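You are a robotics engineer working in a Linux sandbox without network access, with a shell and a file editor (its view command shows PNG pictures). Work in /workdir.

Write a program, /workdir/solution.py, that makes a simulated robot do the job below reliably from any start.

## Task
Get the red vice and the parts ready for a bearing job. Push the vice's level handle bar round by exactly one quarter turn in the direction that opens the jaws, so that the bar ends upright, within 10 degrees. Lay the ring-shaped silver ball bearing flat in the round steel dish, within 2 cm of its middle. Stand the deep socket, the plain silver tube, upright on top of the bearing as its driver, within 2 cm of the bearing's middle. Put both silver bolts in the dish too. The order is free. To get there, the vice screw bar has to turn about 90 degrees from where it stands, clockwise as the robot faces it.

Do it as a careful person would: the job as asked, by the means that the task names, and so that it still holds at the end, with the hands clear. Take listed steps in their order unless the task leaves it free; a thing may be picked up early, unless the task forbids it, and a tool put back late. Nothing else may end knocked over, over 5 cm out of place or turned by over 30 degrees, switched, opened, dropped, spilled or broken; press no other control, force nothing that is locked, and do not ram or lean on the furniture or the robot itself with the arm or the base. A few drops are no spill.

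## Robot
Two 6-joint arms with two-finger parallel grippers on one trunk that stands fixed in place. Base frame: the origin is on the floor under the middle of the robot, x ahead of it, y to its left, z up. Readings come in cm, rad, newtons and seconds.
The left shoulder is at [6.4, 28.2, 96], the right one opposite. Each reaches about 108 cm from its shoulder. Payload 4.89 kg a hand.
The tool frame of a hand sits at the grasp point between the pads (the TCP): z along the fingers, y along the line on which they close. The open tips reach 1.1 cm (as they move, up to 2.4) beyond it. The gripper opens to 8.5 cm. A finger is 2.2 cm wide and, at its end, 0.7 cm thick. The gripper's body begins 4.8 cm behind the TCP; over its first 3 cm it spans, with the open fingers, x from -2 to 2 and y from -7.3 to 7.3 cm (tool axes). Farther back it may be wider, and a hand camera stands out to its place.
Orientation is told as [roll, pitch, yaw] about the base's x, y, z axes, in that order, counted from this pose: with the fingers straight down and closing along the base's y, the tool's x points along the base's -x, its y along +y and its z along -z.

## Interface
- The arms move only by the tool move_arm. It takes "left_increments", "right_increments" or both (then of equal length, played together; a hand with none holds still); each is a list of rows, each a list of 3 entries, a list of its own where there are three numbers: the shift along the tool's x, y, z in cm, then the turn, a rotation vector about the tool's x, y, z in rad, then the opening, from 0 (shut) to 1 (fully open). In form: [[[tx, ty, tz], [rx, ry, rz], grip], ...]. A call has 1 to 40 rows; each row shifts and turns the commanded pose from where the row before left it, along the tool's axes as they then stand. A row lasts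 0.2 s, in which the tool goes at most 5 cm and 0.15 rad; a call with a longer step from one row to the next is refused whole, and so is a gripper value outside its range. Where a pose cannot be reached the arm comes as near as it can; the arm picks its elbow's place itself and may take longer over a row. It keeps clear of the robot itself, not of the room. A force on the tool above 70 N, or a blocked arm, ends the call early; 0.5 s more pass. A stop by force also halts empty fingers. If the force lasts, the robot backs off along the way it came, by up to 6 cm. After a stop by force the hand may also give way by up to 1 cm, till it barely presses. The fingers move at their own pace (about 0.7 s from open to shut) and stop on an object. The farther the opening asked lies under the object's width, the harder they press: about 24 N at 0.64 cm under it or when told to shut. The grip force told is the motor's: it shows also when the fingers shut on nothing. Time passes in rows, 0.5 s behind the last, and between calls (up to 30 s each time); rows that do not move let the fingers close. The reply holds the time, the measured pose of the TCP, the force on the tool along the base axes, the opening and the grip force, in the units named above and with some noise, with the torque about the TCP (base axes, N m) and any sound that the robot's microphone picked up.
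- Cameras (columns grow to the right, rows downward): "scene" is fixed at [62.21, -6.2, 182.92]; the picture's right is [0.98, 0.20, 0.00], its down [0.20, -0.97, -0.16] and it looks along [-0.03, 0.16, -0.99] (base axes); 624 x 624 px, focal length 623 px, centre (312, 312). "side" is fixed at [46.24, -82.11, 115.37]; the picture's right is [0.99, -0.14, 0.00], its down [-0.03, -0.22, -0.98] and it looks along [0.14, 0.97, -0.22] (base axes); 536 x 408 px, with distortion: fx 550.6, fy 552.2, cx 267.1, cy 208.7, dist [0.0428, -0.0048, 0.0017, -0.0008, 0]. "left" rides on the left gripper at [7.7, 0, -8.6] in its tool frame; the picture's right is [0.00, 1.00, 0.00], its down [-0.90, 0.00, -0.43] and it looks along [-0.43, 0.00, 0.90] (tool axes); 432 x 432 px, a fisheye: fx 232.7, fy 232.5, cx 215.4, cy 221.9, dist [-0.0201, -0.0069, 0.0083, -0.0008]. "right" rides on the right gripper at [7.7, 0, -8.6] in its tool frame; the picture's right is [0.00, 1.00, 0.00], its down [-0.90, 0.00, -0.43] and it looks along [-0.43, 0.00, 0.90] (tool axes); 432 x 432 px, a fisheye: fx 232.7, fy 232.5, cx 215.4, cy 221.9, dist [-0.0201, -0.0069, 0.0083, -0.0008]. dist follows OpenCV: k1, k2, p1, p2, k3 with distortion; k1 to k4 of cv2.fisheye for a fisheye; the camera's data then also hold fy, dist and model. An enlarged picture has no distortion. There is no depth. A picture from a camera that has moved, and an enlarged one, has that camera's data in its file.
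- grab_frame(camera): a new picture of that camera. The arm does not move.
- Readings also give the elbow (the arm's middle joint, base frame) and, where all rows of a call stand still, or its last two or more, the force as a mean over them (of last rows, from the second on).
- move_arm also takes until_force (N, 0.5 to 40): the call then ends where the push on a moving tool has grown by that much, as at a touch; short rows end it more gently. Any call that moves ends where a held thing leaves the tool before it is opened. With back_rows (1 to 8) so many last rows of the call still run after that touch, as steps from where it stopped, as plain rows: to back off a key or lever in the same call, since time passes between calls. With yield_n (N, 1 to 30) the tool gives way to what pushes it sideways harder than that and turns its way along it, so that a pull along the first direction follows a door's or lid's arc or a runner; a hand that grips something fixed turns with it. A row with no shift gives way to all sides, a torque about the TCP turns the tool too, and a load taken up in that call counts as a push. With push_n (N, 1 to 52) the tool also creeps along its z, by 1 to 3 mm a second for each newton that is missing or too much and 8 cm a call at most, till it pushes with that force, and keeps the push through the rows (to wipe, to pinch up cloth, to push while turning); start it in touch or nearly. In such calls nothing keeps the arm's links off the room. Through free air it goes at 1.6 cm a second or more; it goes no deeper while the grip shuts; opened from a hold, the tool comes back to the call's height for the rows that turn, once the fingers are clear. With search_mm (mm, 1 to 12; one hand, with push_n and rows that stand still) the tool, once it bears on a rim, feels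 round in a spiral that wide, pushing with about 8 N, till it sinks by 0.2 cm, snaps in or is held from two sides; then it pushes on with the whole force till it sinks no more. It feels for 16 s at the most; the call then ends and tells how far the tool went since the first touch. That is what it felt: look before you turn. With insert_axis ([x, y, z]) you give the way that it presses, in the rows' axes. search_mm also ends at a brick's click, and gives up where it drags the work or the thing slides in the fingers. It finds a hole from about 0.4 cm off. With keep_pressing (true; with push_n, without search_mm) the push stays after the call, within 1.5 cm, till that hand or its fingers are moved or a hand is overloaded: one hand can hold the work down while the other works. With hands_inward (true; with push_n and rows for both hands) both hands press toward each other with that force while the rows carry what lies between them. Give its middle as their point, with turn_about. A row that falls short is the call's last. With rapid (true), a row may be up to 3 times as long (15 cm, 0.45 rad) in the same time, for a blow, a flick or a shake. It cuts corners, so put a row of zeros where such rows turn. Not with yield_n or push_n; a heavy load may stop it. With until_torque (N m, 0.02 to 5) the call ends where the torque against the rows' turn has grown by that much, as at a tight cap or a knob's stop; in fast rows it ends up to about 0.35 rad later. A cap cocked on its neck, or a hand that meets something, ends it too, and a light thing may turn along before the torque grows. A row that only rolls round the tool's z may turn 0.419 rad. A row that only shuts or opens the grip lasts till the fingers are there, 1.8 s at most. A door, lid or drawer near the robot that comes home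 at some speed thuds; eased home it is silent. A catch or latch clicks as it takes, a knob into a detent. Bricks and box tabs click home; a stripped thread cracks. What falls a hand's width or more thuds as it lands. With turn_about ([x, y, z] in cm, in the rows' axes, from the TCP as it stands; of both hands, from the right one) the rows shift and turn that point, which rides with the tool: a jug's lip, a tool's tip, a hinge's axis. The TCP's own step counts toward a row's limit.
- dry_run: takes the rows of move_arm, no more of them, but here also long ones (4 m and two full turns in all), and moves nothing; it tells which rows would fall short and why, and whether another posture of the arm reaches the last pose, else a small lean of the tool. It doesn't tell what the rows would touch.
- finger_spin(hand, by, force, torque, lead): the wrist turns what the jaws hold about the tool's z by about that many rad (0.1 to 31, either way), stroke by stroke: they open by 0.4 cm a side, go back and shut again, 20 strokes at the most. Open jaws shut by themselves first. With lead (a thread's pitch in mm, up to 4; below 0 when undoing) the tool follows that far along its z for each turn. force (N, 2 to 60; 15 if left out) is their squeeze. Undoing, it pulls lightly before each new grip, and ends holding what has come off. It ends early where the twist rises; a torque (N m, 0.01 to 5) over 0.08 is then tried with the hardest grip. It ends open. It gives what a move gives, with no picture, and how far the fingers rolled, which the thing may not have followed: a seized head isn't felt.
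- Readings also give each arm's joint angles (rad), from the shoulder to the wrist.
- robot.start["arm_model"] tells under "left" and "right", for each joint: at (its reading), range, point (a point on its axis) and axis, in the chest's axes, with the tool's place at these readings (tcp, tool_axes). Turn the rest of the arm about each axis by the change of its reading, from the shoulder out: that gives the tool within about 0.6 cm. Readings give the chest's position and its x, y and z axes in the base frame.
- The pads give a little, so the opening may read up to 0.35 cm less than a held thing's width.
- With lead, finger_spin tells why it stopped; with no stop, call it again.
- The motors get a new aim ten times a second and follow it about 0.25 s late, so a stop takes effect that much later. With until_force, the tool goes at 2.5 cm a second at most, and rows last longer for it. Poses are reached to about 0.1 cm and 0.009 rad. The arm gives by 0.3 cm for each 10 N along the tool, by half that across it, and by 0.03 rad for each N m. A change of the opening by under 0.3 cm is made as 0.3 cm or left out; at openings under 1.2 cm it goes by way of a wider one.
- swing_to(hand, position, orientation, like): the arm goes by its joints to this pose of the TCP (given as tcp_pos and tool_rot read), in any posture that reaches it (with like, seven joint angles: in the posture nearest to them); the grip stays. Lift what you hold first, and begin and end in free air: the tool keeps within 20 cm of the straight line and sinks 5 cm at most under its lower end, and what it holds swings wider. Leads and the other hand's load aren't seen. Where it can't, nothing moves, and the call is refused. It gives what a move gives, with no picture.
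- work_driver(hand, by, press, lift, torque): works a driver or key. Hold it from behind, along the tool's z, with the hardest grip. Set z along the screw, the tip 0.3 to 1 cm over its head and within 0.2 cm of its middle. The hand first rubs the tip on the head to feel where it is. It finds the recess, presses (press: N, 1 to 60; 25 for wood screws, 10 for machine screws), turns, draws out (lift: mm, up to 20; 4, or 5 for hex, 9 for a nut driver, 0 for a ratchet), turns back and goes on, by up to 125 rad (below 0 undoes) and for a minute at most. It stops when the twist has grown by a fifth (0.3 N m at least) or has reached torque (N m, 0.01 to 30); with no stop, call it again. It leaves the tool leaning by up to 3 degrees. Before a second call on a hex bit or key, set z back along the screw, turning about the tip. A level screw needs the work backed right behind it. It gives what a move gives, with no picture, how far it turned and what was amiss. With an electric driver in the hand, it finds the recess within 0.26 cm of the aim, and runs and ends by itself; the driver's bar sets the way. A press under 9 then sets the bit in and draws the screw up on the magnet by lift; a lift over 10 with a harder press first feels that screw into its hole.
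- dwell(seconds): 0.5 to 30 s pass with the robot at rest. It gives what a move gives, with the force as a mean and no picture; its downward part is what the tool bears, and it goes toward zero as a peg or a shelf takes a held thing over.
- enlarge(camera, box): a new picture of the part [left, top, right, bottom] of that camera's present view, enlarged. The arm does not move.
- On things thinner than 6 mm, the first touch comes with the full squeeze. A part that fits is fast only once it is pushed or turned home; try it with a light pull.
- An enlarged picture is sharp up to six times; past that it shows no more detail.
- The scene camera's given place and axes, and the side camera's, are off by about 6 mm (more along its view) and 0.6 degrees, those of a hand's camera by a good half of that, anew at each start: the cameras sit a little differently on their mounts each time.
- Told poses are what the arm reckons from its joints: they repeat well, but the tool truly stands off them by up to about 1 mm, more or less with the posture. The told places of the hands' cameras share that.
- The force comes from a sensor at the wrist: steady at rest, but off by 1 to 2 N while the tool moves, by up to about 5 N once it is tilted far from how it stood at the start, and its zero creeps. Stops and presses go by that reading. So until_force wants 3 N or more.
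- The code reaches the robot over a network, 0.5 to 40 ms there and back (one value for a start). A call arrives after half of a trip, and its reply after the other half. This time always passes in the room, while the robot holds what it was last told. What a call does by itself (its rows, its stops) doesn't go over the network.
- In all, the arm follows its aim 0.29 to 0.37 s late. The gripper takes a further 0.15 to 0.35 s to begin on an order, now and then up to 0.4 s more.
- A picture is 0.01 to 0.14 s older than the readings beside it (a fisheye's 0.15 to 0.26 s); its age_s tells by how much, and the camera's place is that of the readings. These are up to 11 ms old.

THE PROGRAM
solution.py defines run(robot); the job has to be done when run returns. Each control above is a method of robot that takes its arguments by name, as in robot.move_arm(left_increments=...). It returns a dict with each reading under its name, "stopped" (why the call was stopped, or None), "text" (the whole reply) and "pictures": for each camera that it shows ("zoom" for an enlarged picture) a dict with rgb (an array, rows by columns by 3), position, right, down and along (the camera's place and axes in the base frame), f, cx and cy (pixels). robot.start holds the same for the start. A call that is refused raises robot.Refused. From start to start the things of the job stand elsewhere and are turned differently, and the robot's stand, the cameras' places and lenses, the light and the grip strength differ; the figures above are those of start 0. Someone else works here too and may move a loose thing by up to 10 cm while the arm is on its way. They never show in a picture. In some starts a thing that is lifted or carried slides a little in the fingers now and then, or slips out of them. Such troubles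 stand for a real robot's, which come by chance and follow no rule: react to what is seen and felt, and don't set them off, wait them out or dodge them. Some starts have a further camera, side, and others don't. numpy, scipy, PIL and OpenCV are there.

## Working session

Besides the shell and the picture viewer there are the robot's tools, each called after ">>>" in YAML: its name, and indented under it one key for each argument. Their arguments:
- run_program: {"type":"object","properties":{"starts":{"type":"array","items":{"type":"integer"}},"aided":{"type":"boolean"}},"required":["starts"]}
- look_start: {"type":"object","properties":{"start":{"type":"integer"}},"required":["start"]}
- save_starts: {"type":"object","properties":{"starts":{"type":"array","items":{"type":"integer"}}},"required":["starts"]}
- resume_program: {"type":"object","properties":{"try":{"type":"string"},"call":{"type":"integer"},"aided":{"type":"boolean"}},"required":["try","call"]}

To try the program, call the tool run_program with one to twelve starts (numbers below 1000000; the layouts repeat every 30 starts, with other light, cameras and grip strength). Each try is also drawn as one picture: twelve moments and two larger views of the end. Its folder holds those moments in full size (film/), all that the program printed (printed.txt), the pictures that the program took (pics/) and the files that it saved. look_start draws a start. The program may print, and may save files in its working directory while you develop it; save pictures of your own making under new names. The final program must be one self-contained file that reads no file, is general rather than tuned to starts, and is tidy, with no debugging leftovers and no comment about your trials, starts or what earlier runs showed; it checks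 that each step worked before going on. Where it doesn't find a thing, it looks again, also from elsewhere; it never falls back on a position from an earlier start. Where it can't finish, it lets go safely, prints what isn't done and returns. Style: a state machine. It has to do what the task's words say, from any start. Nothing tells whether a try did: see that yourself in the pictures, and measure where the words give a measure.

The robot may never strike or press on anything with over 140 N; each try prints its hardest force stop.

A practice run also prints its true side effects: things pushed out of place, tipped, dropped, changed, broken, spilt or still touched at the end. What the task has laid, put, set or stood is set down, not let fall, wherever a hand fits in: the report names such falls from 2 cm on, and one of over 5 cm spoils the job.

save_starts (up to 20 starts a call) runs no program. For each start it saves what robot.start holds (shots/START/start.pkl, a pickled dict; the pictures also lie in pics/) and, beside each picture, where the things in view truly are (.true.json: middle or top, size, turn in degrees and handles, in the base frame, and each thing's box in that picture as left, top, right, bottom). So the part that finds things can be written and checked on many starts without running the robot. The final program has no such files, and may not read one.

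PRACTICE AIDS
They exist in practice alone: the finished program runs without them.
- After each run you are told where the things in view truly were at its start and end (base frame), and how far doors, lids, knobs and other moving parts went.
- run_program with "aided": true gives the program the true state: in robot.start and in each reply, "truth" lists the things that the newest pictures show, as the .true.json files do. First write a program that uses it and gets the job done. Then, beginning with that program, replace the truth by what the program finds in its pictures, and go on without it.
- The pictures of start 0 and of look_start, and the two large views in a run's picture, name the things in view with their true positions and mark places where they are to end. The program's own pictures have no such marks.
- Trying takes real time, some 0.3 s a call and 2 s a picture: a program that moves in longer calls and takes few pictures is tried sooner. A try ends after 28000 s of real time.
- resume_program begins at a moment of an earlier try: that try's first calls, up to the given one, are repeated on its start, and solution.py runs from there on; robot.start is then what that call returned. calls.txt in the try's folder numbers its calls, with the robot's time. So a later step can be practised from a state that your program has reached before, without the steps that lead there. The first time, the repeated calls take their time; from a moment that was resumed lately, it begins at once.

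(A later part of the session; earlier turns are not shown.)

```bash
open(p,'w').write(s)
EOF
cat > src/50_eyes.py <<'EOF'


# ---------------------------------------------------------------------------------------------
# Finding things in pictures

def direction_field(image, bright_only):
    """The direction in which the picture's lines run, its angle doubled so that opposite directions are
    alike: a vector of length 1 on a clear line, and 0 where there is none."""
    xx, yy, xy = (cv2.Sobel(image, -1, *order).reshape(*image.shape[:2], -1) for order in ((2, 0), (0, 2), (1, 1)))
    bend = np.minimum(xx + yy, 0) if bright_only else xx + yy
    direction = cv2.GaussianBlur(np.stack([(yy - xx) * bend, -2 * xy * bend], -1).sum(2), (0, 0), 1.3)
    strength = cv2.GaussianBlur((xx * xx + yy * yy + 2 * xy * xy).sum(2), (0, 0), 1.3)
    return direction / (strength[..., None] + 0.1)


def search(view, guesses, half, count=1, fine=False, plane=np.eye(3)):
    """The best matches of a thing's features with the picture, within half (cm) of where the guesses put it.
    The guesses differ in how the thing is turned. It is moved along the first two axes of the plane."""
    features = [guess.features(view.position) for guess in guesses]
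    centre, normal = guesses[0].centre, plane[2]
    origin = centre + normal * np.median((features[0][0][0][:, :3] - centre) @ normal)
    scale = 2 * int(np.clip(0.6 * view.sharpness(origin), 3, 10))
    cells = scale if fine else scale // 2

    def thrown(points):
        return (view.on_plane(points, origin, normal) - origin) @ plane[:2].T

    def kernel(group):
        places = thrown(group[:, :3])
        x, y = (thrown(group[:, :3] + 0.01 * group[:, 3:]) - places).T
        lengths = np.hypot(x, y) + 1e-9
        weights = np.zeros((2 * size + 1, 2 * size + 1, 2), np.float32)
        index = np.clip(np.round(places[:, ::-1] * cells).astype(int) + size, 0, 2 * size)
        np.add.at(weights, tuple(index.T), (np.array([x * x - y * y, 2 * x * y]) / lengths / lengths.sum()).T)
        return weights

    reach = max(abs(thrown(group[:, :3])).max() for edges, _ in features for group in edges)
    size, half = int(min(reach, 15) * cells) + 1, int(np.ceil(half * cells))
    grid = grid_round(origin, (size + half) / cells, scale, plane)
    image = np.log(view.colours(grid, scale) + 15)
    fields = [direction_field(image, False), direction_field(10 * cv2.GaussianBlur(image[..., 2], (0, 0), scale / 4), True)]
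    fields = [field * view.shows(grid)[..., None] for field in fields]
    if not fine:
        fields = [cv2.pyrDown(field) for field in fields]
    scores = []
    for kinds in features:
        matches = [cv2.matchTemplate(field, kernel(group), cv2.TM_CCORR) for field, groups in zip(fields, kinds) for group in groups]
        scores.append(np.maximum(matches, 0).prod(0) ** (1 / len(matches)))
    best, turn = np.max(scores, 0), np.argmax(scores, 0)
    peaks = np.argwhere(best == ndimage.maximum_filter(best, 2 * cells + 1))
    peaks = peaks[np.argsort(-best[tuple(peaks.T)])[:count]]
    return [replace(guesses[turn[row, column]], score=best[row, column],
                    centre=centre + np.array([column - half, row - half]) @ plane[:2] / cells) for row, column in peaks]


def find_parts(view, guess, half, count=1, strictness=1.0):
    """Parts like the guess, turned any way, that the view shows within half (cm) of it; the best first."""
    def turned(part, angles):
        return [replace(part, axis=level(heading_of(part.axis) + angle)) for angle in np.radians(angles)] if part.lying else [part]

    least = strictness * (0.28 if guess.kind == "bolt" else 0.35 if guess.covered or guess.lying else 0.5)
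    rough = search(view, turned(guess, np.arange(0, 360 if guess.kind == "bolt" else 180, 10)), half, count)
    found = [search(view, turned(part, [-6, -3, 0, 3, 6]), 0.6, fine=True)[0] for part in rough if part.score > least / 2]
    return sorted((part for part in found if part.score > least), key=lambda part: -part.score)


def colour_masks(view, marks):
    """Where a view shows wood, red paint and green paint, judged against its colour at marks on the bench."""
    image = np.log(cv2.GaussianBlur(view.rgb.astype(np.float32), (0, 0), 1) + 4)
    tint = image[..., :2] - image[..., 1:]
    columns, rows = np.round(view.pixels(marks[view.shows(marks)])).astype(int).T
    tint -= np.median(tint[rows, columns], 0)
    wood = ndimage.binary_opening(np.linalg.norm(tint / [0.13, 0.17], axis=-1) < 1, np.ones((3, 3)))
    green = ndimage.binary_fill_holes(ndimage.binary_dilation(ndimage.binary_opening(tint[..., 0] < -0.36), iterations=2))
    return {"wood": wood, "red": tint[..., 0] > 0.5, "green": green}


class Overview:
    """Wide views of the bench from several places, the scene camera's first, sorted by colour."""

    def __init__(self, views, marks):
        self.views = [view for view in views if view.shows(marks).sum() > 20]
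        self.masks = [colour_masks(view, marks) for view in self.views]
        self.corner = marks.min(0) + [-3, 1, 0]
        self.cells = self.corner + np.moveaxis(np.indices((65, 105, 30)), 0, -1)

    def votes(self, points, colour):
        """For each view: 1 where it shows that colour at a point, -1 where another, 0 where nothing."""
        return np.array([2 * view.shows(points, masks[colour]) - 1 * view.shows(points)
                         for view, masks in zip(self.views, self.masks)])

    def red_middle(self):
        """The middle of the largest red thing on the bench."""
        layer = self.cells[:, :, 5]
        votes = self.votes(layer, "red")
        labels, count = ndimage.label(((votes > 0).sum(0) >= 2) & (votes.sum(0) > 0))
        return layer[labels == 1 + np.bincount(labels.ravel())[1:].argmax()].mean(0) if count else None

    def clutter(self, world):
        """Broad things that hide the wood, other than the vice and the dish, and the tall green grinder."""
        wood = self.votes(self.cells[:, :, 1], "wood")
        low = (wood[0] <= 0) & ((wood > 0).sum(0) < 2) & (world.vice.distance(self.cells[:, :, 1]) > 2)
        low &= apart(self.cells[:, :, 1], world.dish) > DISH_RADIUS + 2
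        low = ndimage.binary_opening(low, np.ones((5, 5)))
        green = self.votes(self.cells, "green")
        tall = ndimage.binary_opening(((green > 0).sum(0) >= 2) & (green >= 0).all(0), np.ones((2, 2, 2)))
        solid = tall | (low[..., None] & (self.cells[..., 2] - world.bench < CLUTTER_HEIGHT))
        solid = np.maximum.accumulate(solid[..., ::-1], 2)[..., ::-1]
        return Clutter(self.corner, ndimage.distance_transform_edt(~solid) - 0.5)


class Eyes:
    """The cameras, and the search for the things of the job."""
    TILE = 8.5  # half the side of a square of the bench that one enlarged picture covers

    def __init__(self, robot, arms, world):
        self.robot, self.arms, self.world = robot, {arm.name: arm for arm in arms}, world
        self.fixes = dict.fromkeys(Calibration.CAMERAS, np.zeros(6))
        self.blind = {"scene": None} | {name: self.gripper_mask(name) for name in self.arms}
        self.mistakes = []  # parts that a closer look did not bear out

    def start_pose(self, name):
        return np.r_[self.robot.start[name + "_tcp_pos"], self.robot.start[name + "_tool_rot"]]

    def gripper_mask(self, name):
        """The pixels of a hand's camera that its open gripper covers."""
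        view, pose, shape = View(self.robot.start["pictures"][name]), self.start_pose(name), gripper_shape(FULL_OPENING)
        mask = np.zeros(view.usable.shape, np.uint8)
        for point, radius in zip(pose[:3] + shape[:, :3] @ axes_of(pose).T, shape[:, 3]):
            if view.shows(point):
                cv2.circle(mask, np.round(view.pixels(point)).astype(int).tolist(), int((radius + 0.6) * view.sharpness(point)), 1, -1)
        return mask > 0

    def view_of(self, camera, picture):
        """The view in one of the camera's whole pictures."""
        return View(picture, self.fixes[camera], self.blind[camera])

    def grab(self, camera):
        return self.robot.grab_frame(camera=camera)["pictures"][camera]

    def outlook(self, camera):
        """The camera's place and axes as they are now, without a new picture."""
        picture = dict(self.robot.start["pictures"][camera])
        if camera in self.arms:
            then, now = self.start_pose(camera), self.arms[camera].pose
            turn = axes_of(now) @ axes_of(then).T
            picture["position"] = now[:3] + turn @ (picture["position"] - then[:3])
            picture |= {axis: turn @ picture[axis] for axis in ("right", "down", "along")}
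        return self.view_of(camera, picture)

    def zoom(self, camera, centre, radius, normal=UP):
        """An enlarged view of a disc, or None if the camera doesn't see it."""
        view = self.outlook(camera)
        pixels = view.pixels(ring(centre, normal, radius)[:, :3])
        pixels = np.clip(pixels[pixels[:, 0] > -1e4], 0, view.usable.shape[::-1]).astype(int)
        if not len(pixels) or np.ptp(pixels, axis=0).min() < 20:
            return None
        box = [*pixels.min(0).tolist(), *pixels.max(0).tolist()]
        return View(self.robot.enlarge(camera=camera, box=box)["pictures"]["zoom"], self.fixes[camera])

    def faces(self, camera, point):
        """Whether the camera looks down on a point steeply enough to make out things there."""
        view = self.outlook(camera)
        return unit(view.position - point)[2] > 0.65 and view.shows(grid_round(point, 5, 0.4)).mean() > 0.3

    def vice_near(self, camera, red):
        """The vice, by its level bar on the robot's side of its red body."""
        guess = np.r_[red[:2] - [10, 0], self.world.bench + BAR_HEIGHT]
        view = self.zoom(camera, guess, 14)
        if view is None:
            return None
        vice = search(view, [Vice(guess, heading) for heading in np.radians(np.arange(-30, 31, 3))], 6)[0]
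        vice = search(view, [replace(vice, heading=vice.heading + turn) for turn in np.radians(np.arange(-2, 3))], 0.5, fine=True)[0]
        return vice if vice.score > 0.3 else None

    def bar_seen(self, camera):
        """The vice with its bar at the angle that a camera in front of it shows, or None."""
        vice = self.world.vice
        plane = np.array([level(vice.heading + np.pi / 2), UP, level(vice.heading)])
        view = self.zoom(camera, vice.centre, 9.5, plane[2])
        if view is None:
            return None
        vice = search(view, [replace(vice, angle=angle) for angle in np.radians(np.arange(-30, 150, 4))], 1.5, plane=plane)[0]
        vice = search(view, [replace(vice, angle=vice.angle + turn) for turn in np.radians(np.arange(-3, 4))], 0.5, 1, True, plane)[0]
        return vice if vice.score > 0.25 else None

    def dish_near(self, view, place, half, least):
        if view is None:
            return None
        dish = search(view, [Dish(np.r_[place[:2], self.world.bench])], half)[0]
        dish = search(view, [dish], 0.6, fine=True)[0]
        return dish.centre if dish.score > least else None

    def dish_candidates(self, camera):
        """Places worth a closer look for the dish: where it was last, then rings in a whole picture."""
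        if self.world.dish is not None:
            yield self.world.dish
        view = self.view_of(camera, self.grab(camera))
        low, high = self.world.outline.min(0), self.world.outline.max(0)
        guess = Dish(np.r_[(low + high) / 2, self.world.bench], rim_only=True)
        yield from (dish.centre for dish in search(view, [guess], (high - low).max() / 2, 5))

    def find_dish(self, camera):
        for place in self.dish_candidates(camera):
            dish = self.dish_near(self.zoom(camera, place + 2 * UP, 10.5), place, 2, 0.4)
            if dish is not None:
                return dish
        return None

    def tiles(self):
        """The middles of squares that cover the bench."""
        low, high = self.world.outline.min(0) - 2, np.minimum(self.world.outline.max(0) + 2, [108, np.inf])
        counts = np.ceil((high - low) / (2 * self.TILE)).astype(int)
        spans = [np.linspace(a + self.TILE, b - self.TILE, count) for a, b, count in zip(low, high, counts)]
        return list(combinations(*spans, [self.world.bench]).T)

    def find_missing(self, camera, hints):
        """Add missing parts to the world: from the dish, from the hinted places and from all over the bench."""
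        world = self.world
        looks = [(world.ground(world.dish), DISH_FLOOR_RADIUS - 0.5)]
        looks += [(world.ground(hint), 5) for hint in hints if not world.in_dish(hint)]
        looks += [(tile, self.TILE + 0.5) for tile in self.tiles()]
        for place, half in looks:
            if world.missing() and self.faces(camera, place):
                view = self.zoom(camera, place + UP, 1.3 * half + 3)
                if view is not None:
                    self.collect(view, place, half)

    def collect(self, view, place, half):
        """Add the missing parts that rest at the height of a place and within half (cm) of it."""
        world, in_dish = self.world, place[2] > self.world.bench
        for kind, axis in (("bearing", UP), ("socket", UP), ("bolt", level(0)), ("socket", level(0))):
            if kind not in world.missing():
                continue
            for part in find_parts(view, Part.resting(kind, place, axis), half, 3):
                if kind in world.missing() and world.in_dish(part.centre) == in_dish and self.believable(part, view):
                    world.parts.append(self.on_bearing(part, view) if in_dish and kind == "socket" and not part.lying else part)

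    def believable(self, part, view):
        """Whether a match is on the bench, and not another thing's edges."""
        world = self.world
        if world.inside_edge(part.centre) < -8 or any(thing and thing.distance(part.centre[None]) < 0 for thing in (world.vice, world.clutter)):
            return False
        if any(other.kind == part.kind and apart(other.centre, part.centre) < 1 for other in self.mistakes):
            return False
        if part.kind == "socket" and not part.lying:
            top = part.centre + SOCKET_LENGTH / 2 * UP
            return all(apart(view.on_plane(top, other.centre + BEARING_HEIGHT / 2 * UP), other.centre) > 0.8
                       for other in world.of_kind("bearing"))
        for other in world.parts:
            if other.lying and part.lying and abs(other.axis @ part.axis) > 0.9 and other.distance(part.centre) < 0.2:
                return False
        return all(apart(other.centre, part.centre) > 1 for other in world.parts)

    def on_bearing(self, socket, view):
        """A socket seen standing in the dish, put on top of the bearing if that is under it."""
        world, top = self.world, socket.centre + SOCKET_LENGTH / 2 * UP
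        raised = replace(socket, centre=view.on_plane(top, top + BEARING_HEIGHT * UP) - SOCKET_LENGTH / 2 * UP)
        if "bearing" in world.missing():
            world.parts += find_parts(view, replace(Part.resting("bearing", world.ground(raised.centre)), covered=True), 1.8)
        bearing = world.first("bearing")
        return raised if bearing and apart(bearing.centre, raised.centre) < BEARING_RADIUS + 0.3 else socket
EOF
cat > src/60_job.py <<'EOF'


# ---------------------------------------------------------------------------------------------
# The job

WORK_AREA = np.array([85.0, 2.0, 80.0]), (30, 42)  # where the cameras look for a bench: middle, half sides
LOOKOUTS = [[66, 26, 114, 0, -0.4, 0], [78, 14, 112, 0, -0.2, -1.4], [76, 12, 112, 0, -0.5, 1.4]]  # of the left hand
CARRY_HEIGHT = 3.6  # of a held part above where it is taken or set down
BAR_LEVER, BAR_PITCH = 6.0, np.radians(-65)  # the shut fingers push this far from the hub, leaning so
MOST_MOVES = 30


class Job:
    """The state machine. Each state is a method that returns the next state, or None at the end."""

    def __init__(self, robot):
        self.robot, self.world = robot, World()
        link = Link(robot)
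        self.arms = [Arm(link, "left"), Arm(link, "right")]
        self.eyes, self.planner = Eyes(robot, self.arms, self.world), Planner(self.world, self.arms)
        self.calibration, self.shots, self.marks = None, [], None
        self.bench_felt = self.bar_upright = self.holding = False
        self.move, self.tries = None, Counter()

    def run(self):
        state = self.calibrate
        while state:
            try:
                state = state()
            except self.robot.Refused as refusal:
                print("The robot refused a call:", refusal)
                state = self.finish if self.may_try("refused", 1) else None

    def may_try(self, step, times):
        self.tries[step] += 1
        return self.tries[step] <= times

    # Moving about

    def go(self, arm, goal, load=None):
        """Take the hand to a pose by a clear way. Returns why it didn't get there, or None."""
        way = self.planner.route(arm, goal, round(arm.width, 1), load)
        return "no way" if way is None else arm.move(*way, step=4.0 if load is None else 2.5)

    def park(self):
        """Take both hands up and out of the scene camera's way."""
        for arm in self.arms:
            if np.allclose(arm.pose, arm.park, atol=0.5):
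                continue
            if self.world.clutter is None or self.go(arm, arm.park):
                raised = arm.pose
                raised[2] = max(raised[2], arm.park[2])
                arm.move(raised)
                arm.move(arm.park)

    def viewpoints(self):
        """The names of cameras that stand ready to look at the bench: the scene's, then each hand's at its lookouts."""
        self.park()
        yield "scene"
        for arm in self.arms:
            arm.open_to(FULL_OPENING)
            for pose in LOOKOUTS:
                if not arm.move(np.multiply(pose, [1, arm.side, 1, 1, 1, arm.side])):
                    yield arm.name
            self.park()

    # States: getting to know the bench

    def calibrate(self):
        """Look at the bench with every camera and bring the cameras into agreement."""
        self.shots = [(camera, self.eyes.grab(camera)) for camera in self.viewpoints()]
        centre, half = WORK_AREA
        zooms = [self.eyes.zoom("scene", centre + [x, y, 0], 15) for x in (-14, 10) for y in (-24, 0, 24)]
        shots = self.shots[1:] + [("scene", view.picture) for view in zooms if view]
        self.calibration = Calibration(shots, centre, half)
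        if self.calibration.pairs and self.adopt_calibration(None):
            return self.find_vice
        return self.calibrate if self.may_try("calibrate", 2) else self.finish

    def adopt_calibration(self, height):
        self.marks = self.calibration.solve(height)
        if len(self.marks) < 200:
            return False
        self.eyes.fixes = {camera: self.calibration.fix(camera) for camera in Calibration.CAMERAS}
        self.world.bench = self.calibration.height
        self.world.outline = cv2.convexHull(self.marks[:, :2].astype(np.float32))[:, 0]
        return True

    def find_vice(self):
        """Find the vice and the dish, and map whatever else stands on the bench."""
        world = self.world
        overview = Overview([self.eyes.view_of(*shot) for shot in self.shots], self.marks)
        red = overview.red_middle()
        world.vice = None if red is None else self.first_found(lambda camera: self.eyes.vice_near(camera, red))
        world.dish = self.first_found(self.eyes.find_dish)
        if world.vice is None or world.dish is None:
            return self.calibrate if self.may_try("calibrate", 2) else self.finish
        if world.clutter is None:
            world.clutter = overview.clutter(world)
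        return self.turn_bar if self.bench_felt else self.survey

    def first_found(self, look):
        return next((found for found in map(look, self.viewpoints()) if found is not None), None)

    def feel_bench(self):
        """Touch a free place of the bench lightly: that tells its height better than the pictures do."""
        arm = self.planner.dish_arm()
        places, _ = self.planner.free_places([arm], 12, arm.park)
        poses = np.c_[places + tip_reach(0) * UP, np.zeros((len(places), 2)), heading_of(places - arm.base)]
        costs = self.planner.costs(arm, poses, 0)
        if not np.isfinite(costs).any() or not self.may_try("feel", 3):
            return self.finish
        pose = poses[np.argmin(costs + 0.1 * np.arange(len(poses)))]
        arm.open_to(0)
        touched = not self.go(arm, moved(pose, HOVER * UP)) and self.lower(arm, pose, 1.5, 1.5)
        height = arm.pose[2] - tip_reach(0)
        arm.move(moved(arm.pose, HOVER * UP))
        if not touched or abs(height - self.world.bench) > 1.5 or not self.adopt_calibration(height):
            self.planner.failures.append(pose)
            return self.survey
        self.bench_felt = True
        return self.find_vice

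    def lower(self, arm, pose, above, below):
        """Go down, slowly from a little above the pose to a little below it. Returns whether the tool met something."""
        stopped = (arm.move(moved(pose, above * UP), step=0.5, touch=5)
                   or arm.move(moved(pose, -below * UP), step=0.1, touch=4))
        return stopped is not None and "force" in stopped

    # States: the vice

    def bar_pose(self, angle, push, back=0.0, off=0.0):
        """The shut fingers against the bar's right or lower half, to push it clockwise (1) or back (-1)."""
        vice = self.world.vice
        pose = np.array([0, 0, 0, 0, BAR_PITCH, vice.heading])
        point = vice.bar_point(angle, -BAR_LEVER, push * (BAR_RADIUS + 1.2 + off))
        return moved(pose, point + axes_of(pose)[:, 2] * (1.4 - tip_reach(0) - back))

    def turn_bar(self):
        """Look at the bar from the front, and push it round by what it lacks of upright."""
        arm, vice = self.arms[0], self.world.vice
        shift = 2 * (self.tries["bar"] % 3 - 1) * level(vice.heading + np.pi / 2) * (self.tries["bar"] > 1)
        lookout = np.r_[vice.centre - 10 * level(vice.heading) + 9 * UP + shift, 0, -0.9, vice.heading]
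        if np.linalg.norm(arm.pose[:3] - lookout[:3]) > 25:
            self.park()
            self.go(arm, moved(lookout, 10 * UP))
        arm.move(lookout)
        arm.open_to(FULL_OPENING)
        seen = self.eyes.bar_seen(arm.name)
        self.bar_upright = seen is not None and abs(seen.angle - np.pi / 2) < np.radians(4.5)
        if self.bar_upright or not self.may_try("bar", 5):
            arm.move(moved(lookout, 10 * UP))
            return self.survey
        if seen is not None:
            start, end, push = seen.angle, np.pi / 2, np.sign(np.pi / 2 - seen.angle)
            arm.open_to(0)
            if not (arm.move(self.bar_pose(start, push, 4, 2)) or arm.move(self.bar_pose(start, push, 0, 1.5), step=0.5, touch=10)):
                arm.move(*[self.bar_pose(angle, push) for angle in np.linspace(start, end, 13)], step=0.5, touch=35)
                reached = np.clip(self.finger_angle(arm, push), min(start, end), max(start, end))
                arm.move(self.bar_pose(reached, push, 0, 1.5), step=1)
            arm.move(moved(arm.pose, -4 * axes_of(arm.pose)[:, 2]), step=2)
        return self.turn_bar

    def finger_angle(self, arm, push):
        """The angle of the bar that the fingers would touch where they are."""
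        angles = np.radians(np.arange(-30, 150))
        return min(angles, key=lambda angle: np.linalg.norm(self.bar_pose(angle, push)[:3] - arm.pose[:3]))

    # States: the parts

    def survey(self):
        """Find the dish and every part afresh, with more cameras as long as something is missing."""
        world = self.world
        hints, world.parts, dish = [part.centre for part in world.parts], list(world.parts), None
        self.park()
        world.parts = []
        for camera in self.viewpoints():
            dish = self.eyes.find_dish(camera) if dish is None else dish
            if dish is not None:
                world.dish = dish
                self.eyes.find_missing(camera, hints)
                if not world.missing():
                    break
        if dish is None:
            return self.survey if self.may_try("dish", 1) else self.finish
        return self.choose if self.bench_felt else self.feel_bench

    def bearing_laid(self):
        world, bearing = self.world, self.world.first("bearing")
        return (bearing is not None and apart(bearing.centre, world.dish) < 1.5
                and all(bolt.distance(bearing.centre) > BEARING_RADIUS - 0.5 for bolt in world.of_kind("bolt")))

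    def socket_stood(self):
        socket = self.world.first("socket")
        return (self.bearing_laid() and socket is not None and not socket.lying
                and apart(socket.centre, self.world.first("bearing").centre) < 1.3)

    def chores(self):
        """What to move next, as (part, whether into the dish), in the order in which to try it."""
        world, laid = self.world, self.bearing_laid()
        middle, socket = world.ground(world.dish) + BEARING_HEIGHT / 2 * UP, world.first("socket")
        bolts = [bolt for bolt in world.of_kind("bolt")
                 if not world.in_dish(bolt.centre) or (not laid and bolt.distance(middle) < BEARING_RADIUS + 0.1)]
        waiting = bolts + world.of_kind("bearing") * (not laid)
        if socket and not self.socket_stood() and laid and not waiting:
            waiting = [socket]
        chores = [(part, True) for part in waiting]
        if socket and socket not in waiting and waiting and world.in_dish(socket.centre) and not self.socket_stood():
            chores.insert(0, (socket, False))
        neighbours = [other for other in world.parts
                      if any(other is not part and apart(other.centre, part.centre) < 12 for part in waiting)
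                      or (waiting and world.in_dish(other.centre))]
        return chores + [(other, False) for other in neighbours]

    def choose(self):
        chores = self.chores()
        if chores and self.may_try("move", MOST_MOVES):
            self.move = next(filter(None, (self.planner.plan(*chore) for chore in chores)), None)
            if self.move:
                return self.approach
        return self.finish

    def approach(self):
        """Bring the open fingers above the part and correct the grasp by a close look."""
        move, arm, part = self.move, self.move.arm, self.move.part
        if any(not np.allclose(other.pose, other.park, atol=0.5) for other in self.arms if other is not arm):
            self.park()
        arm.open_to(move.opening)
        if self.go(arm, moved(move.grasp, HOVER * UP)):
            self.planner.failures.append(move.grasp)
            return self.survey
        view = self.eyes.zoom(arm.name, part.centre, 6.5)
        seen = next(iter(find_parts(view, part, 2, strictness=0.6)), None)
        if seen is None:
            self.planner.failures.append(move.grasp)
            if not self.may_try(("unseen", part.kind, *np.round(part.centre[:2] / 3)), 2):
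                self.eyes.mistakes.append(part)
            return self.survey
        self.world.parts[self.world.parts.index(part)] = seen
        turn = wrapped(2 * (heading_of(seen.axis) - heading_of(part.axis))) / 2 if part.lying else 0.0
        if apart(seen.centre, part.centre) > 1.0 or abs(turn) > 0.2:
            return self.choose
        move.part = seen
        move.grasp = np.r_[seen.centre + Rotation.from_euler("z", turn).apply(move.grasp[:3] - part.centre),
                           move.grasp[3:] + [0, 0, turn]]
        move.hold = replace(move.hold, part=Hold.taken(seen, move.grasp).part)
        return self.grasp

    def grasp(self):
        """Go down round the part, shut the fingers and lift it."""
        move, arm = self.move, self.move.arm
        arm.move(moved(move.grasp, HOVER * UP))
        arm.move(move.grasp, step=0.5, touch=6)
        if arm.pose[2] < move.grasp[2] + 0.35:
            arm.open_to(0)
            if abs(arm.width - move.part.width) < 0.4:
                self.world.parts.remove(move.part)
                self.holding = True
                arm.move(moved(move.grasp, CARRY_HEIGHT * UP), step=1)
                return self.carry
            arm.open_to(move.opening)
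        self.planner.failures.append(move.grasp)
        arm.move(moved(arm.pose, HOVER * UP), step=1.5)
        return self.survey

    def still_held(self):
        self.holding = self.holding and self.move.arm.width > self.move.part.width - 0.45
        return self.holding

    def carry(self):
        """Carry the part low to above its place."""
        move = self.move
        stopped = self.still_held() and self.go(move.arm, moved(move.place, CARRY_HEIGHT * UP), move.hold.part.surface())
        if stopped:
            self.robot.dwell(seconds=1.0)
            move.arm.open_to(0)
        if not self.still_held():
            return self.recover
        if stopped:
            self.planner.failures.append(move.place)
            return self.replan
        return self.aim if move.to_dish else self.set_down

    def aim(self):
        """From above the dish, look where it and the bearing are now, and correct the set-down."""
        move, world = self.move, self.world
        view = self.eyes.zoom(move.arm.name, world.dish + 2 * UP, 9)
        dish = self.eyes.dish_near(view, world.dish, 1.5, 0.18)
        if dish is None:
            dish = self.eyes.dish_near(self.eyes.zoom(move.arm.name, world.dish + 2 * UP, 18), world.dish, 11, 0.25)
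        if dish is None:
            move.to_dish = False
            return self.replan
        shift = dish - world.dish
        for part in world.parts:
            if world.in_dish(part.centre):
                part.centre = part.centre + shift
        world.dish = dish
        if np.linalg.norm(shift) > 1.5:
            return self.replan
        if move.part.kind == "socket":
            bearing = world.first("bearing")
            seen = next(iter(find_parts(view, bearing, 1.0, strictness=0.6)), bearing)
            shift = shift + seen.centre - bearing.centre
            bearing.centre = seen.centre
        move.place = moved(move.place, shift)
        return self.set_down

    def replan(self):
        """Find another place for the held part, on the bench if there is none in the dish."""
        move = self.move
        if not self.may_try("replan", 8):
            return self.finish
        for move.to_dish in [True, False][not move.to_dish:]:
            move.place, cost = self.planner.set_down(move.arm, move.hold, move.to_dish, move.arm.pose)
            if np.isfinite(cost):
                return self.carry
        return self.finish

    def set_down(self):
        """Lower the part till it touches, and let go if it does so at the right height."""
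        move, arm = self.move, self.move.arm
        arm.move(np.r_[move.place[:2], arm.pose[2], move.place[3:]])
        touched = self.lower(arm, move.place, 1.2, 0.9)
        if not touched:
            arm.open_to(0)
        if not self.still_held():
            return self.recover
        if not touched or arm.pose[2] > move.place[2] + 1.6:
            self.planner.failures.append(move.place)
            arm.move(moved(move.place, CARRY_HEIGHT * UP), step=1)
            move.to_dish = False
            return self.replan
        self.release()
        return self.survey

    def release(self):
        move, arm = self.move, self.move.arm
        self.world.parts.append(move.hold.part_at(arm.pose))
        arm.open_to(move.part.width + RELEASE_PLAY)
        self.holding = False
        arm.move(moved(arm.pose, HOVER * UP), step=1)

    def recover(self):
        """The part has slipped out: get clear of it, and look for it under the hand first."""
        arm = self.move.arm
        self.world.parts.append(self.move.hold.part_at(arm.pose))
        arm.move(moved(arm.pose, HOVER * UP), step=1.5)
        return self.survey

    def finish(self):
        """Put down whatever is still held, clear the hands and tell what isn't done."""
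        world = self.world
        if self.holding:
            self.move.arm.move(moved(self.move.arm.pose, -30 * UP), step=0.3, touch=4)
            self.release()
        self.park()
        known = world.dish is not None
        checks = {"the vice's bar upright": self.bar_upright,
                  "both bolts in the dish": sum(world.in_dish(bolt.centre) for bolt in world.of_kind("bolt")) == 2,
                  "the bearing in the middle of the dish": known and self.bearing_laid(),
                  "the socket upright on the bearing": known and self.socket_stood()}
        undone = [name for name, done in checks.items() if not done]
        print("Not done: " + "; ".join(undone) + "." if undone else "The job is done.")
        return None


def run(robot):
    Job(robot).run()
EOF
sed -i 's/^from dataclasses/from collections import Counter\nfrom dataclasses/' src/00_head.py
cat > dev/trace.py <<'EOF'


# ---- development tracing ----
import pickle, time, traceback
_LOG=open('log.txt','w'); _PICS=[]; _T0=time.process_time(); _STATE=['']
def _p(*a): _LOG.write(' '.join(map(str,a))+'\n'); _LOG.flush()
def _r(x): return np.round(np.array(x,float),2).tolist()
def _d(p):
    if p is None: return 'None'
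    if isinstance(p,Part): return '%s%s h%d s%.2f'%(p.kind+'~'*int(p.lying and p.kind=='socket'),_r(p.centre),np.degrees(heading_of(p.axis)),p.score)
    if isinstance(p,Vice): return 'vice%s h%.1f a%.1f s%.2f'%(_r(p.centre),np.degrees(p.heading),np.degrees(p.angle),p.score)
    if isinstance(p,Dish): return 'dish%s s%.2f'%(_r(p.centre),p.score)
    return str(p)
def _truth(tr): return ' '.join('%s%s y%d t%d'%(t['name'][-6:],t['centre'],t['yaw'],t['tilt']) for t in tr or [] if t['name'] in('bolt','deep socket','ball bearing race','steel parts dish'))
class _Robot:
    def __init__(s,r): s.r=r; s.start=r.start; s.Refused=r.Refused; s.job=None; s.truth=None
    def __getattr__(s,name):
        def call(**kw):
            out=getattr(s.r,name)(**kw)
            if name in('grab_frame','enlarge'):
                s.truth=out.get('truth')
                _PICS.append(dict(name=_STATE[0]+'_'+kw['camera'],cam=kw['camera'],pic=list(out['pictures'].values())[0],truth=s.truth,fix=s.job.eyes.fixes[kw['camera']],read={k:v for k,v in s.job.arms[0].link.reading.items() if k not in('pictures','truth','text','arm_model')}))
            if name=='move_arm' and 'out of reach' in out['text']: _p('    REACH',[l for l in out['text'].split('\n') if 'out of reach' in l][0][:200])
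            return out
        return call
_move=Arm.move
def _mv(self,*goals,**kw):
    st=_move(self,*goals,**kw)
    if st: _p('    stop',self.name,st.replace('the force on the tool changed by as much as was asked','TOUCH')[:70],'err',_r(self.pose-goals[-1])[:3],'w',self.width,'F',_r(self.force))
    return st
Arm.move=_mv
_search=search
def search(view,guesses,half,count=1,fine=False,plane=np.eye(3)):
    f=_search(view,guesses,half,count,fine,plane)
    if fine or f[0].score>.15 and not isinstance(f[0],Part): _p('      pic%d'%(len(_PICS)-1),'fine' if fine else 'rough',_d(f[0]))
    return f
def _wrap(name):
    f=getattr(Job,name)
    def g(self):
        _STATE[0]=name; nxt=f(self); w=self.world; x=''
        if name=='calibrate' or name=='feel_bench': x='bench %.2f marks %d'%(w.bench,len(self.marks))
        if name=='find_vice': x=_d(w.vice)+' dish %s'%_r(w.dish)
        if name=='survey': x='dish%s '%_r(w.dish[:2])+' '.join(map(_d,w.parts))
        if name in('choose','replan') and self.move: m=self.move; x='%s %s %s %s open %.1f -> %s cost %.1f'%(m.arm.name,_d(m.part),'DISH' if m.to_dish else 'bench',_r(m.grasp),m.opening,_r(m.place) if m.place is not None else None,m.cost)
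        if name in('approach','aim'): x=_d(self.move.part)+' | truth '+_truth(self.robot.truth)
        if name=='grasp': x='w %.2f'%self.move.arm.width
        _p('%s>%s'%(name,getattr(nxt,'__name__',None)),'[%d cpu %d]'%(self.arms[0].link.reading['time_s'],time.process_time()-_T0),x)
        return nxt
    g.__name__=name; setattr(Job,name,g)
#INJECT
for _n in 'calibrate find_vice feel_bench turn_bar survey choose approach grasp carry aim replan set_down recover finish'.split(): _wrap(_n)
def run(robot):
    r=_Robot(robot); j=r.job=Job(r)
    try: j.run()
    finally:
        pickle.dump(_PICS,open('pics.pkl','wb')); w=j.world
        pickle.dump(dict(marks=j.marks,shots=j.shots,fixes=j.eyes.fixes,bench=w.bench,clutter=w.clutter and (w.clutter.corner,w.clutter.distances.astype(np.float32))),open('world.pkl','wb'))
EOF
cat src/*.py dev/trace.py > solution.py; python3 -m pyflakes solution.py 2>&1 | head; python3 -c "
import ast;ast.parse(open('solution.py').read())"; wc -l solution.py
```

```text
python3.13: No module named pyflakes
1483 solution.py
```

>>> run_program:
  starts: [6,11]
  aided: true

```text
start 6: the program ran to its end; ended at 324 s after 148 calls; force stops 0; side effects: none; picture: runs/009_start6/film.png
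truly, at the start (base frame, cm): vice screw bar middle [55.0, 12.0, 84.6], turned to 0.0 degrees (shut 0.0, open 200.0); ball bearing race middle [68.9, 1.2, 80.6], turned -27.0 degrees; steel parts dish middle [86.3, 31.4, 82.1], turned 173.0 degrees; deep socket middle [70.7, -26.6, 83.0], turned -149.0 degrees; bolt middle [89.0, -27.0, 80.9], turned -128.0 degrees; bolt middle [83.7, -19.7, 80.9], turned -45.0 degrees; bench grinder plug middle [64.9, 29.5, 88.5], turned 90.0 degrees; vice jaw middle [62.5, 12.0, 87.0], slid to 0.0 (shut 0.0, open 8.0); bench grinder cord middle [71.3, 33.9, 81.2]; bench grinder wheels middle [83.0, 50.0, 92.5], turned to 0.0 degrees (shut 0.0, open 180.0)
truly, at the end (base frame, cm): vice screw bar middle [54.8, 12.0, 84.6], turned to 89.4 degrees (shut 0.0, open 200.0); ball bearing race middle [68.9, 1.2, 80.6], turned -27.0 degrees; steel parts dish middle [86.3, 31.4, 82.1], turned 173.0 degrees; deep socket middle [70.7, -26.6, 83.0], turned -149.0 degrees; bolt middle [74.7, -9.7, 80.9], turned 145.0 degrees; bolt middle [80.6, -1.7, 80.9], turned -31.0 degrees; bench grinder plug middle [64.9, 29.5, 88.5], turned 90.0 degrees; bench grinder cord middle [71.3, 33.9, 81.2]; bench grinder wheels middle [83.0, 50.0, 92.5], turned to 0.0 degrees (shut 0.0, open 180.0); vice jaw middle [62.3, 12.0, 87.0], slid to 0.15 (shut 0.0, open 8.0)
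truly, parts that move: vice screw bar turns from 0 (shut) to 200 (open) degrees: 0 at the start, 0 to 89.4 on the way, 89.4 at the end; vice jaw slides from 0 (shut) to 80 (open) mm: 0 at the start, 0 to 1.5 on the way, 1.5 at the end; bench grinder wheels turns from 0 (shut) to 180 (open) degrees: 0 at the start, 0 to 0 on the way, 0 at the end; shop scale tare button slides from 0 (shut) to 2 (open) mm: -0 at the start, -0 to -0 on the way, -0 at the end
Not done: both bolts in the dish; the bearing in the middle of the dish; the socket upright on the bearing.

start 11: the program ran to its end; ended at 788 s after 333 calls; force stops 0; side effects: none; picture: runs/009_start11/film.png
truly, at the start (base frame, cm): vice screw bar middle [55.0, 12.0, 84.6], turned to 0.0 degrees (shut 0.0, open 200.0); ball bearing race middle [92.5, -6.8, 80.6], turned 53.0 degrees; steel parts dish middle [85.2, 15.8, 82.1], turned -127.0 degrees; deep socket middle [89.9, -22.7, 83.0], turned -130.0 degrees; bolt middle [90.3, 0.9, 80.9], turned 47.0 degrees; bolt middle [62.1, -22.8, 80.7], turned -6.0 degrees; bench grinder plug middle [64.9, 29.5, 88.5], turned 90.0 degrees; vice jaw middle [62.5, 12.0, 87.0], slid to 0.0 (shut 0.0, open 8.0); bench grinder cord middle [71.3, 33.9, 81.2]; bench grinder wheels middle [83.0, 50.0, 92.5], turned to 0.0 degrees (shut 0.0, open 180.0)
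truly, at the end (base frame, cm): vice screw bar middle [54.8, 12.0, 84.6], turned to 90.0 degrees (shut 0.0, open 200.0); ball bearing race middle [85.2, 15.6, 82.0], turned 102.0 degrees; steel parts dish middle [85.2, 15.8, 82.1], turned -127.0 degrees; deep socket middle [89.9, -22.7, 83.0], turned -130.0 degrees; bolt middle [88.4, 13.7, 82.3], turned 65.0 degrees; bolt middle [82.0, 16.8, 82.2], turned 78.0 degrees; bench grinder plug middle [64.9, 29.5, 88.5], turned 90.0 degrees; bench grinder cord middle [71.3, 33.9, 81.2]; bench grinder wheels middle [83.0, 50.0, 92.5], turned to 0.0 degrees (shut 0.0, open 180.0); vice jaw middle [62.3, 12.0, 87.0], slid to 0.15 (shut 0.0, open 8.0)
truly, parts that move: vice screw bar turns from 0 (shut) to 200 (open) degrees: 0 at the start, 0 to 90 on the way, 90 at the end; vice jaw slides from 0 (shut) to 80 (open) mm: 0 at the start, 0 to 1.5 on the way, 1.5 at the end; bench grinder wheels turns from 0 (shut) to 180 (open) degrees: 0 at the start, 0 to 0 on the way, 0 at the end; shop scale tare button slides from 0 (shut) to 2 (open) mm: -0 at the start, -0 to -0 on the way, -0 at the end
Not done: the socket upright on the bearing.
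```

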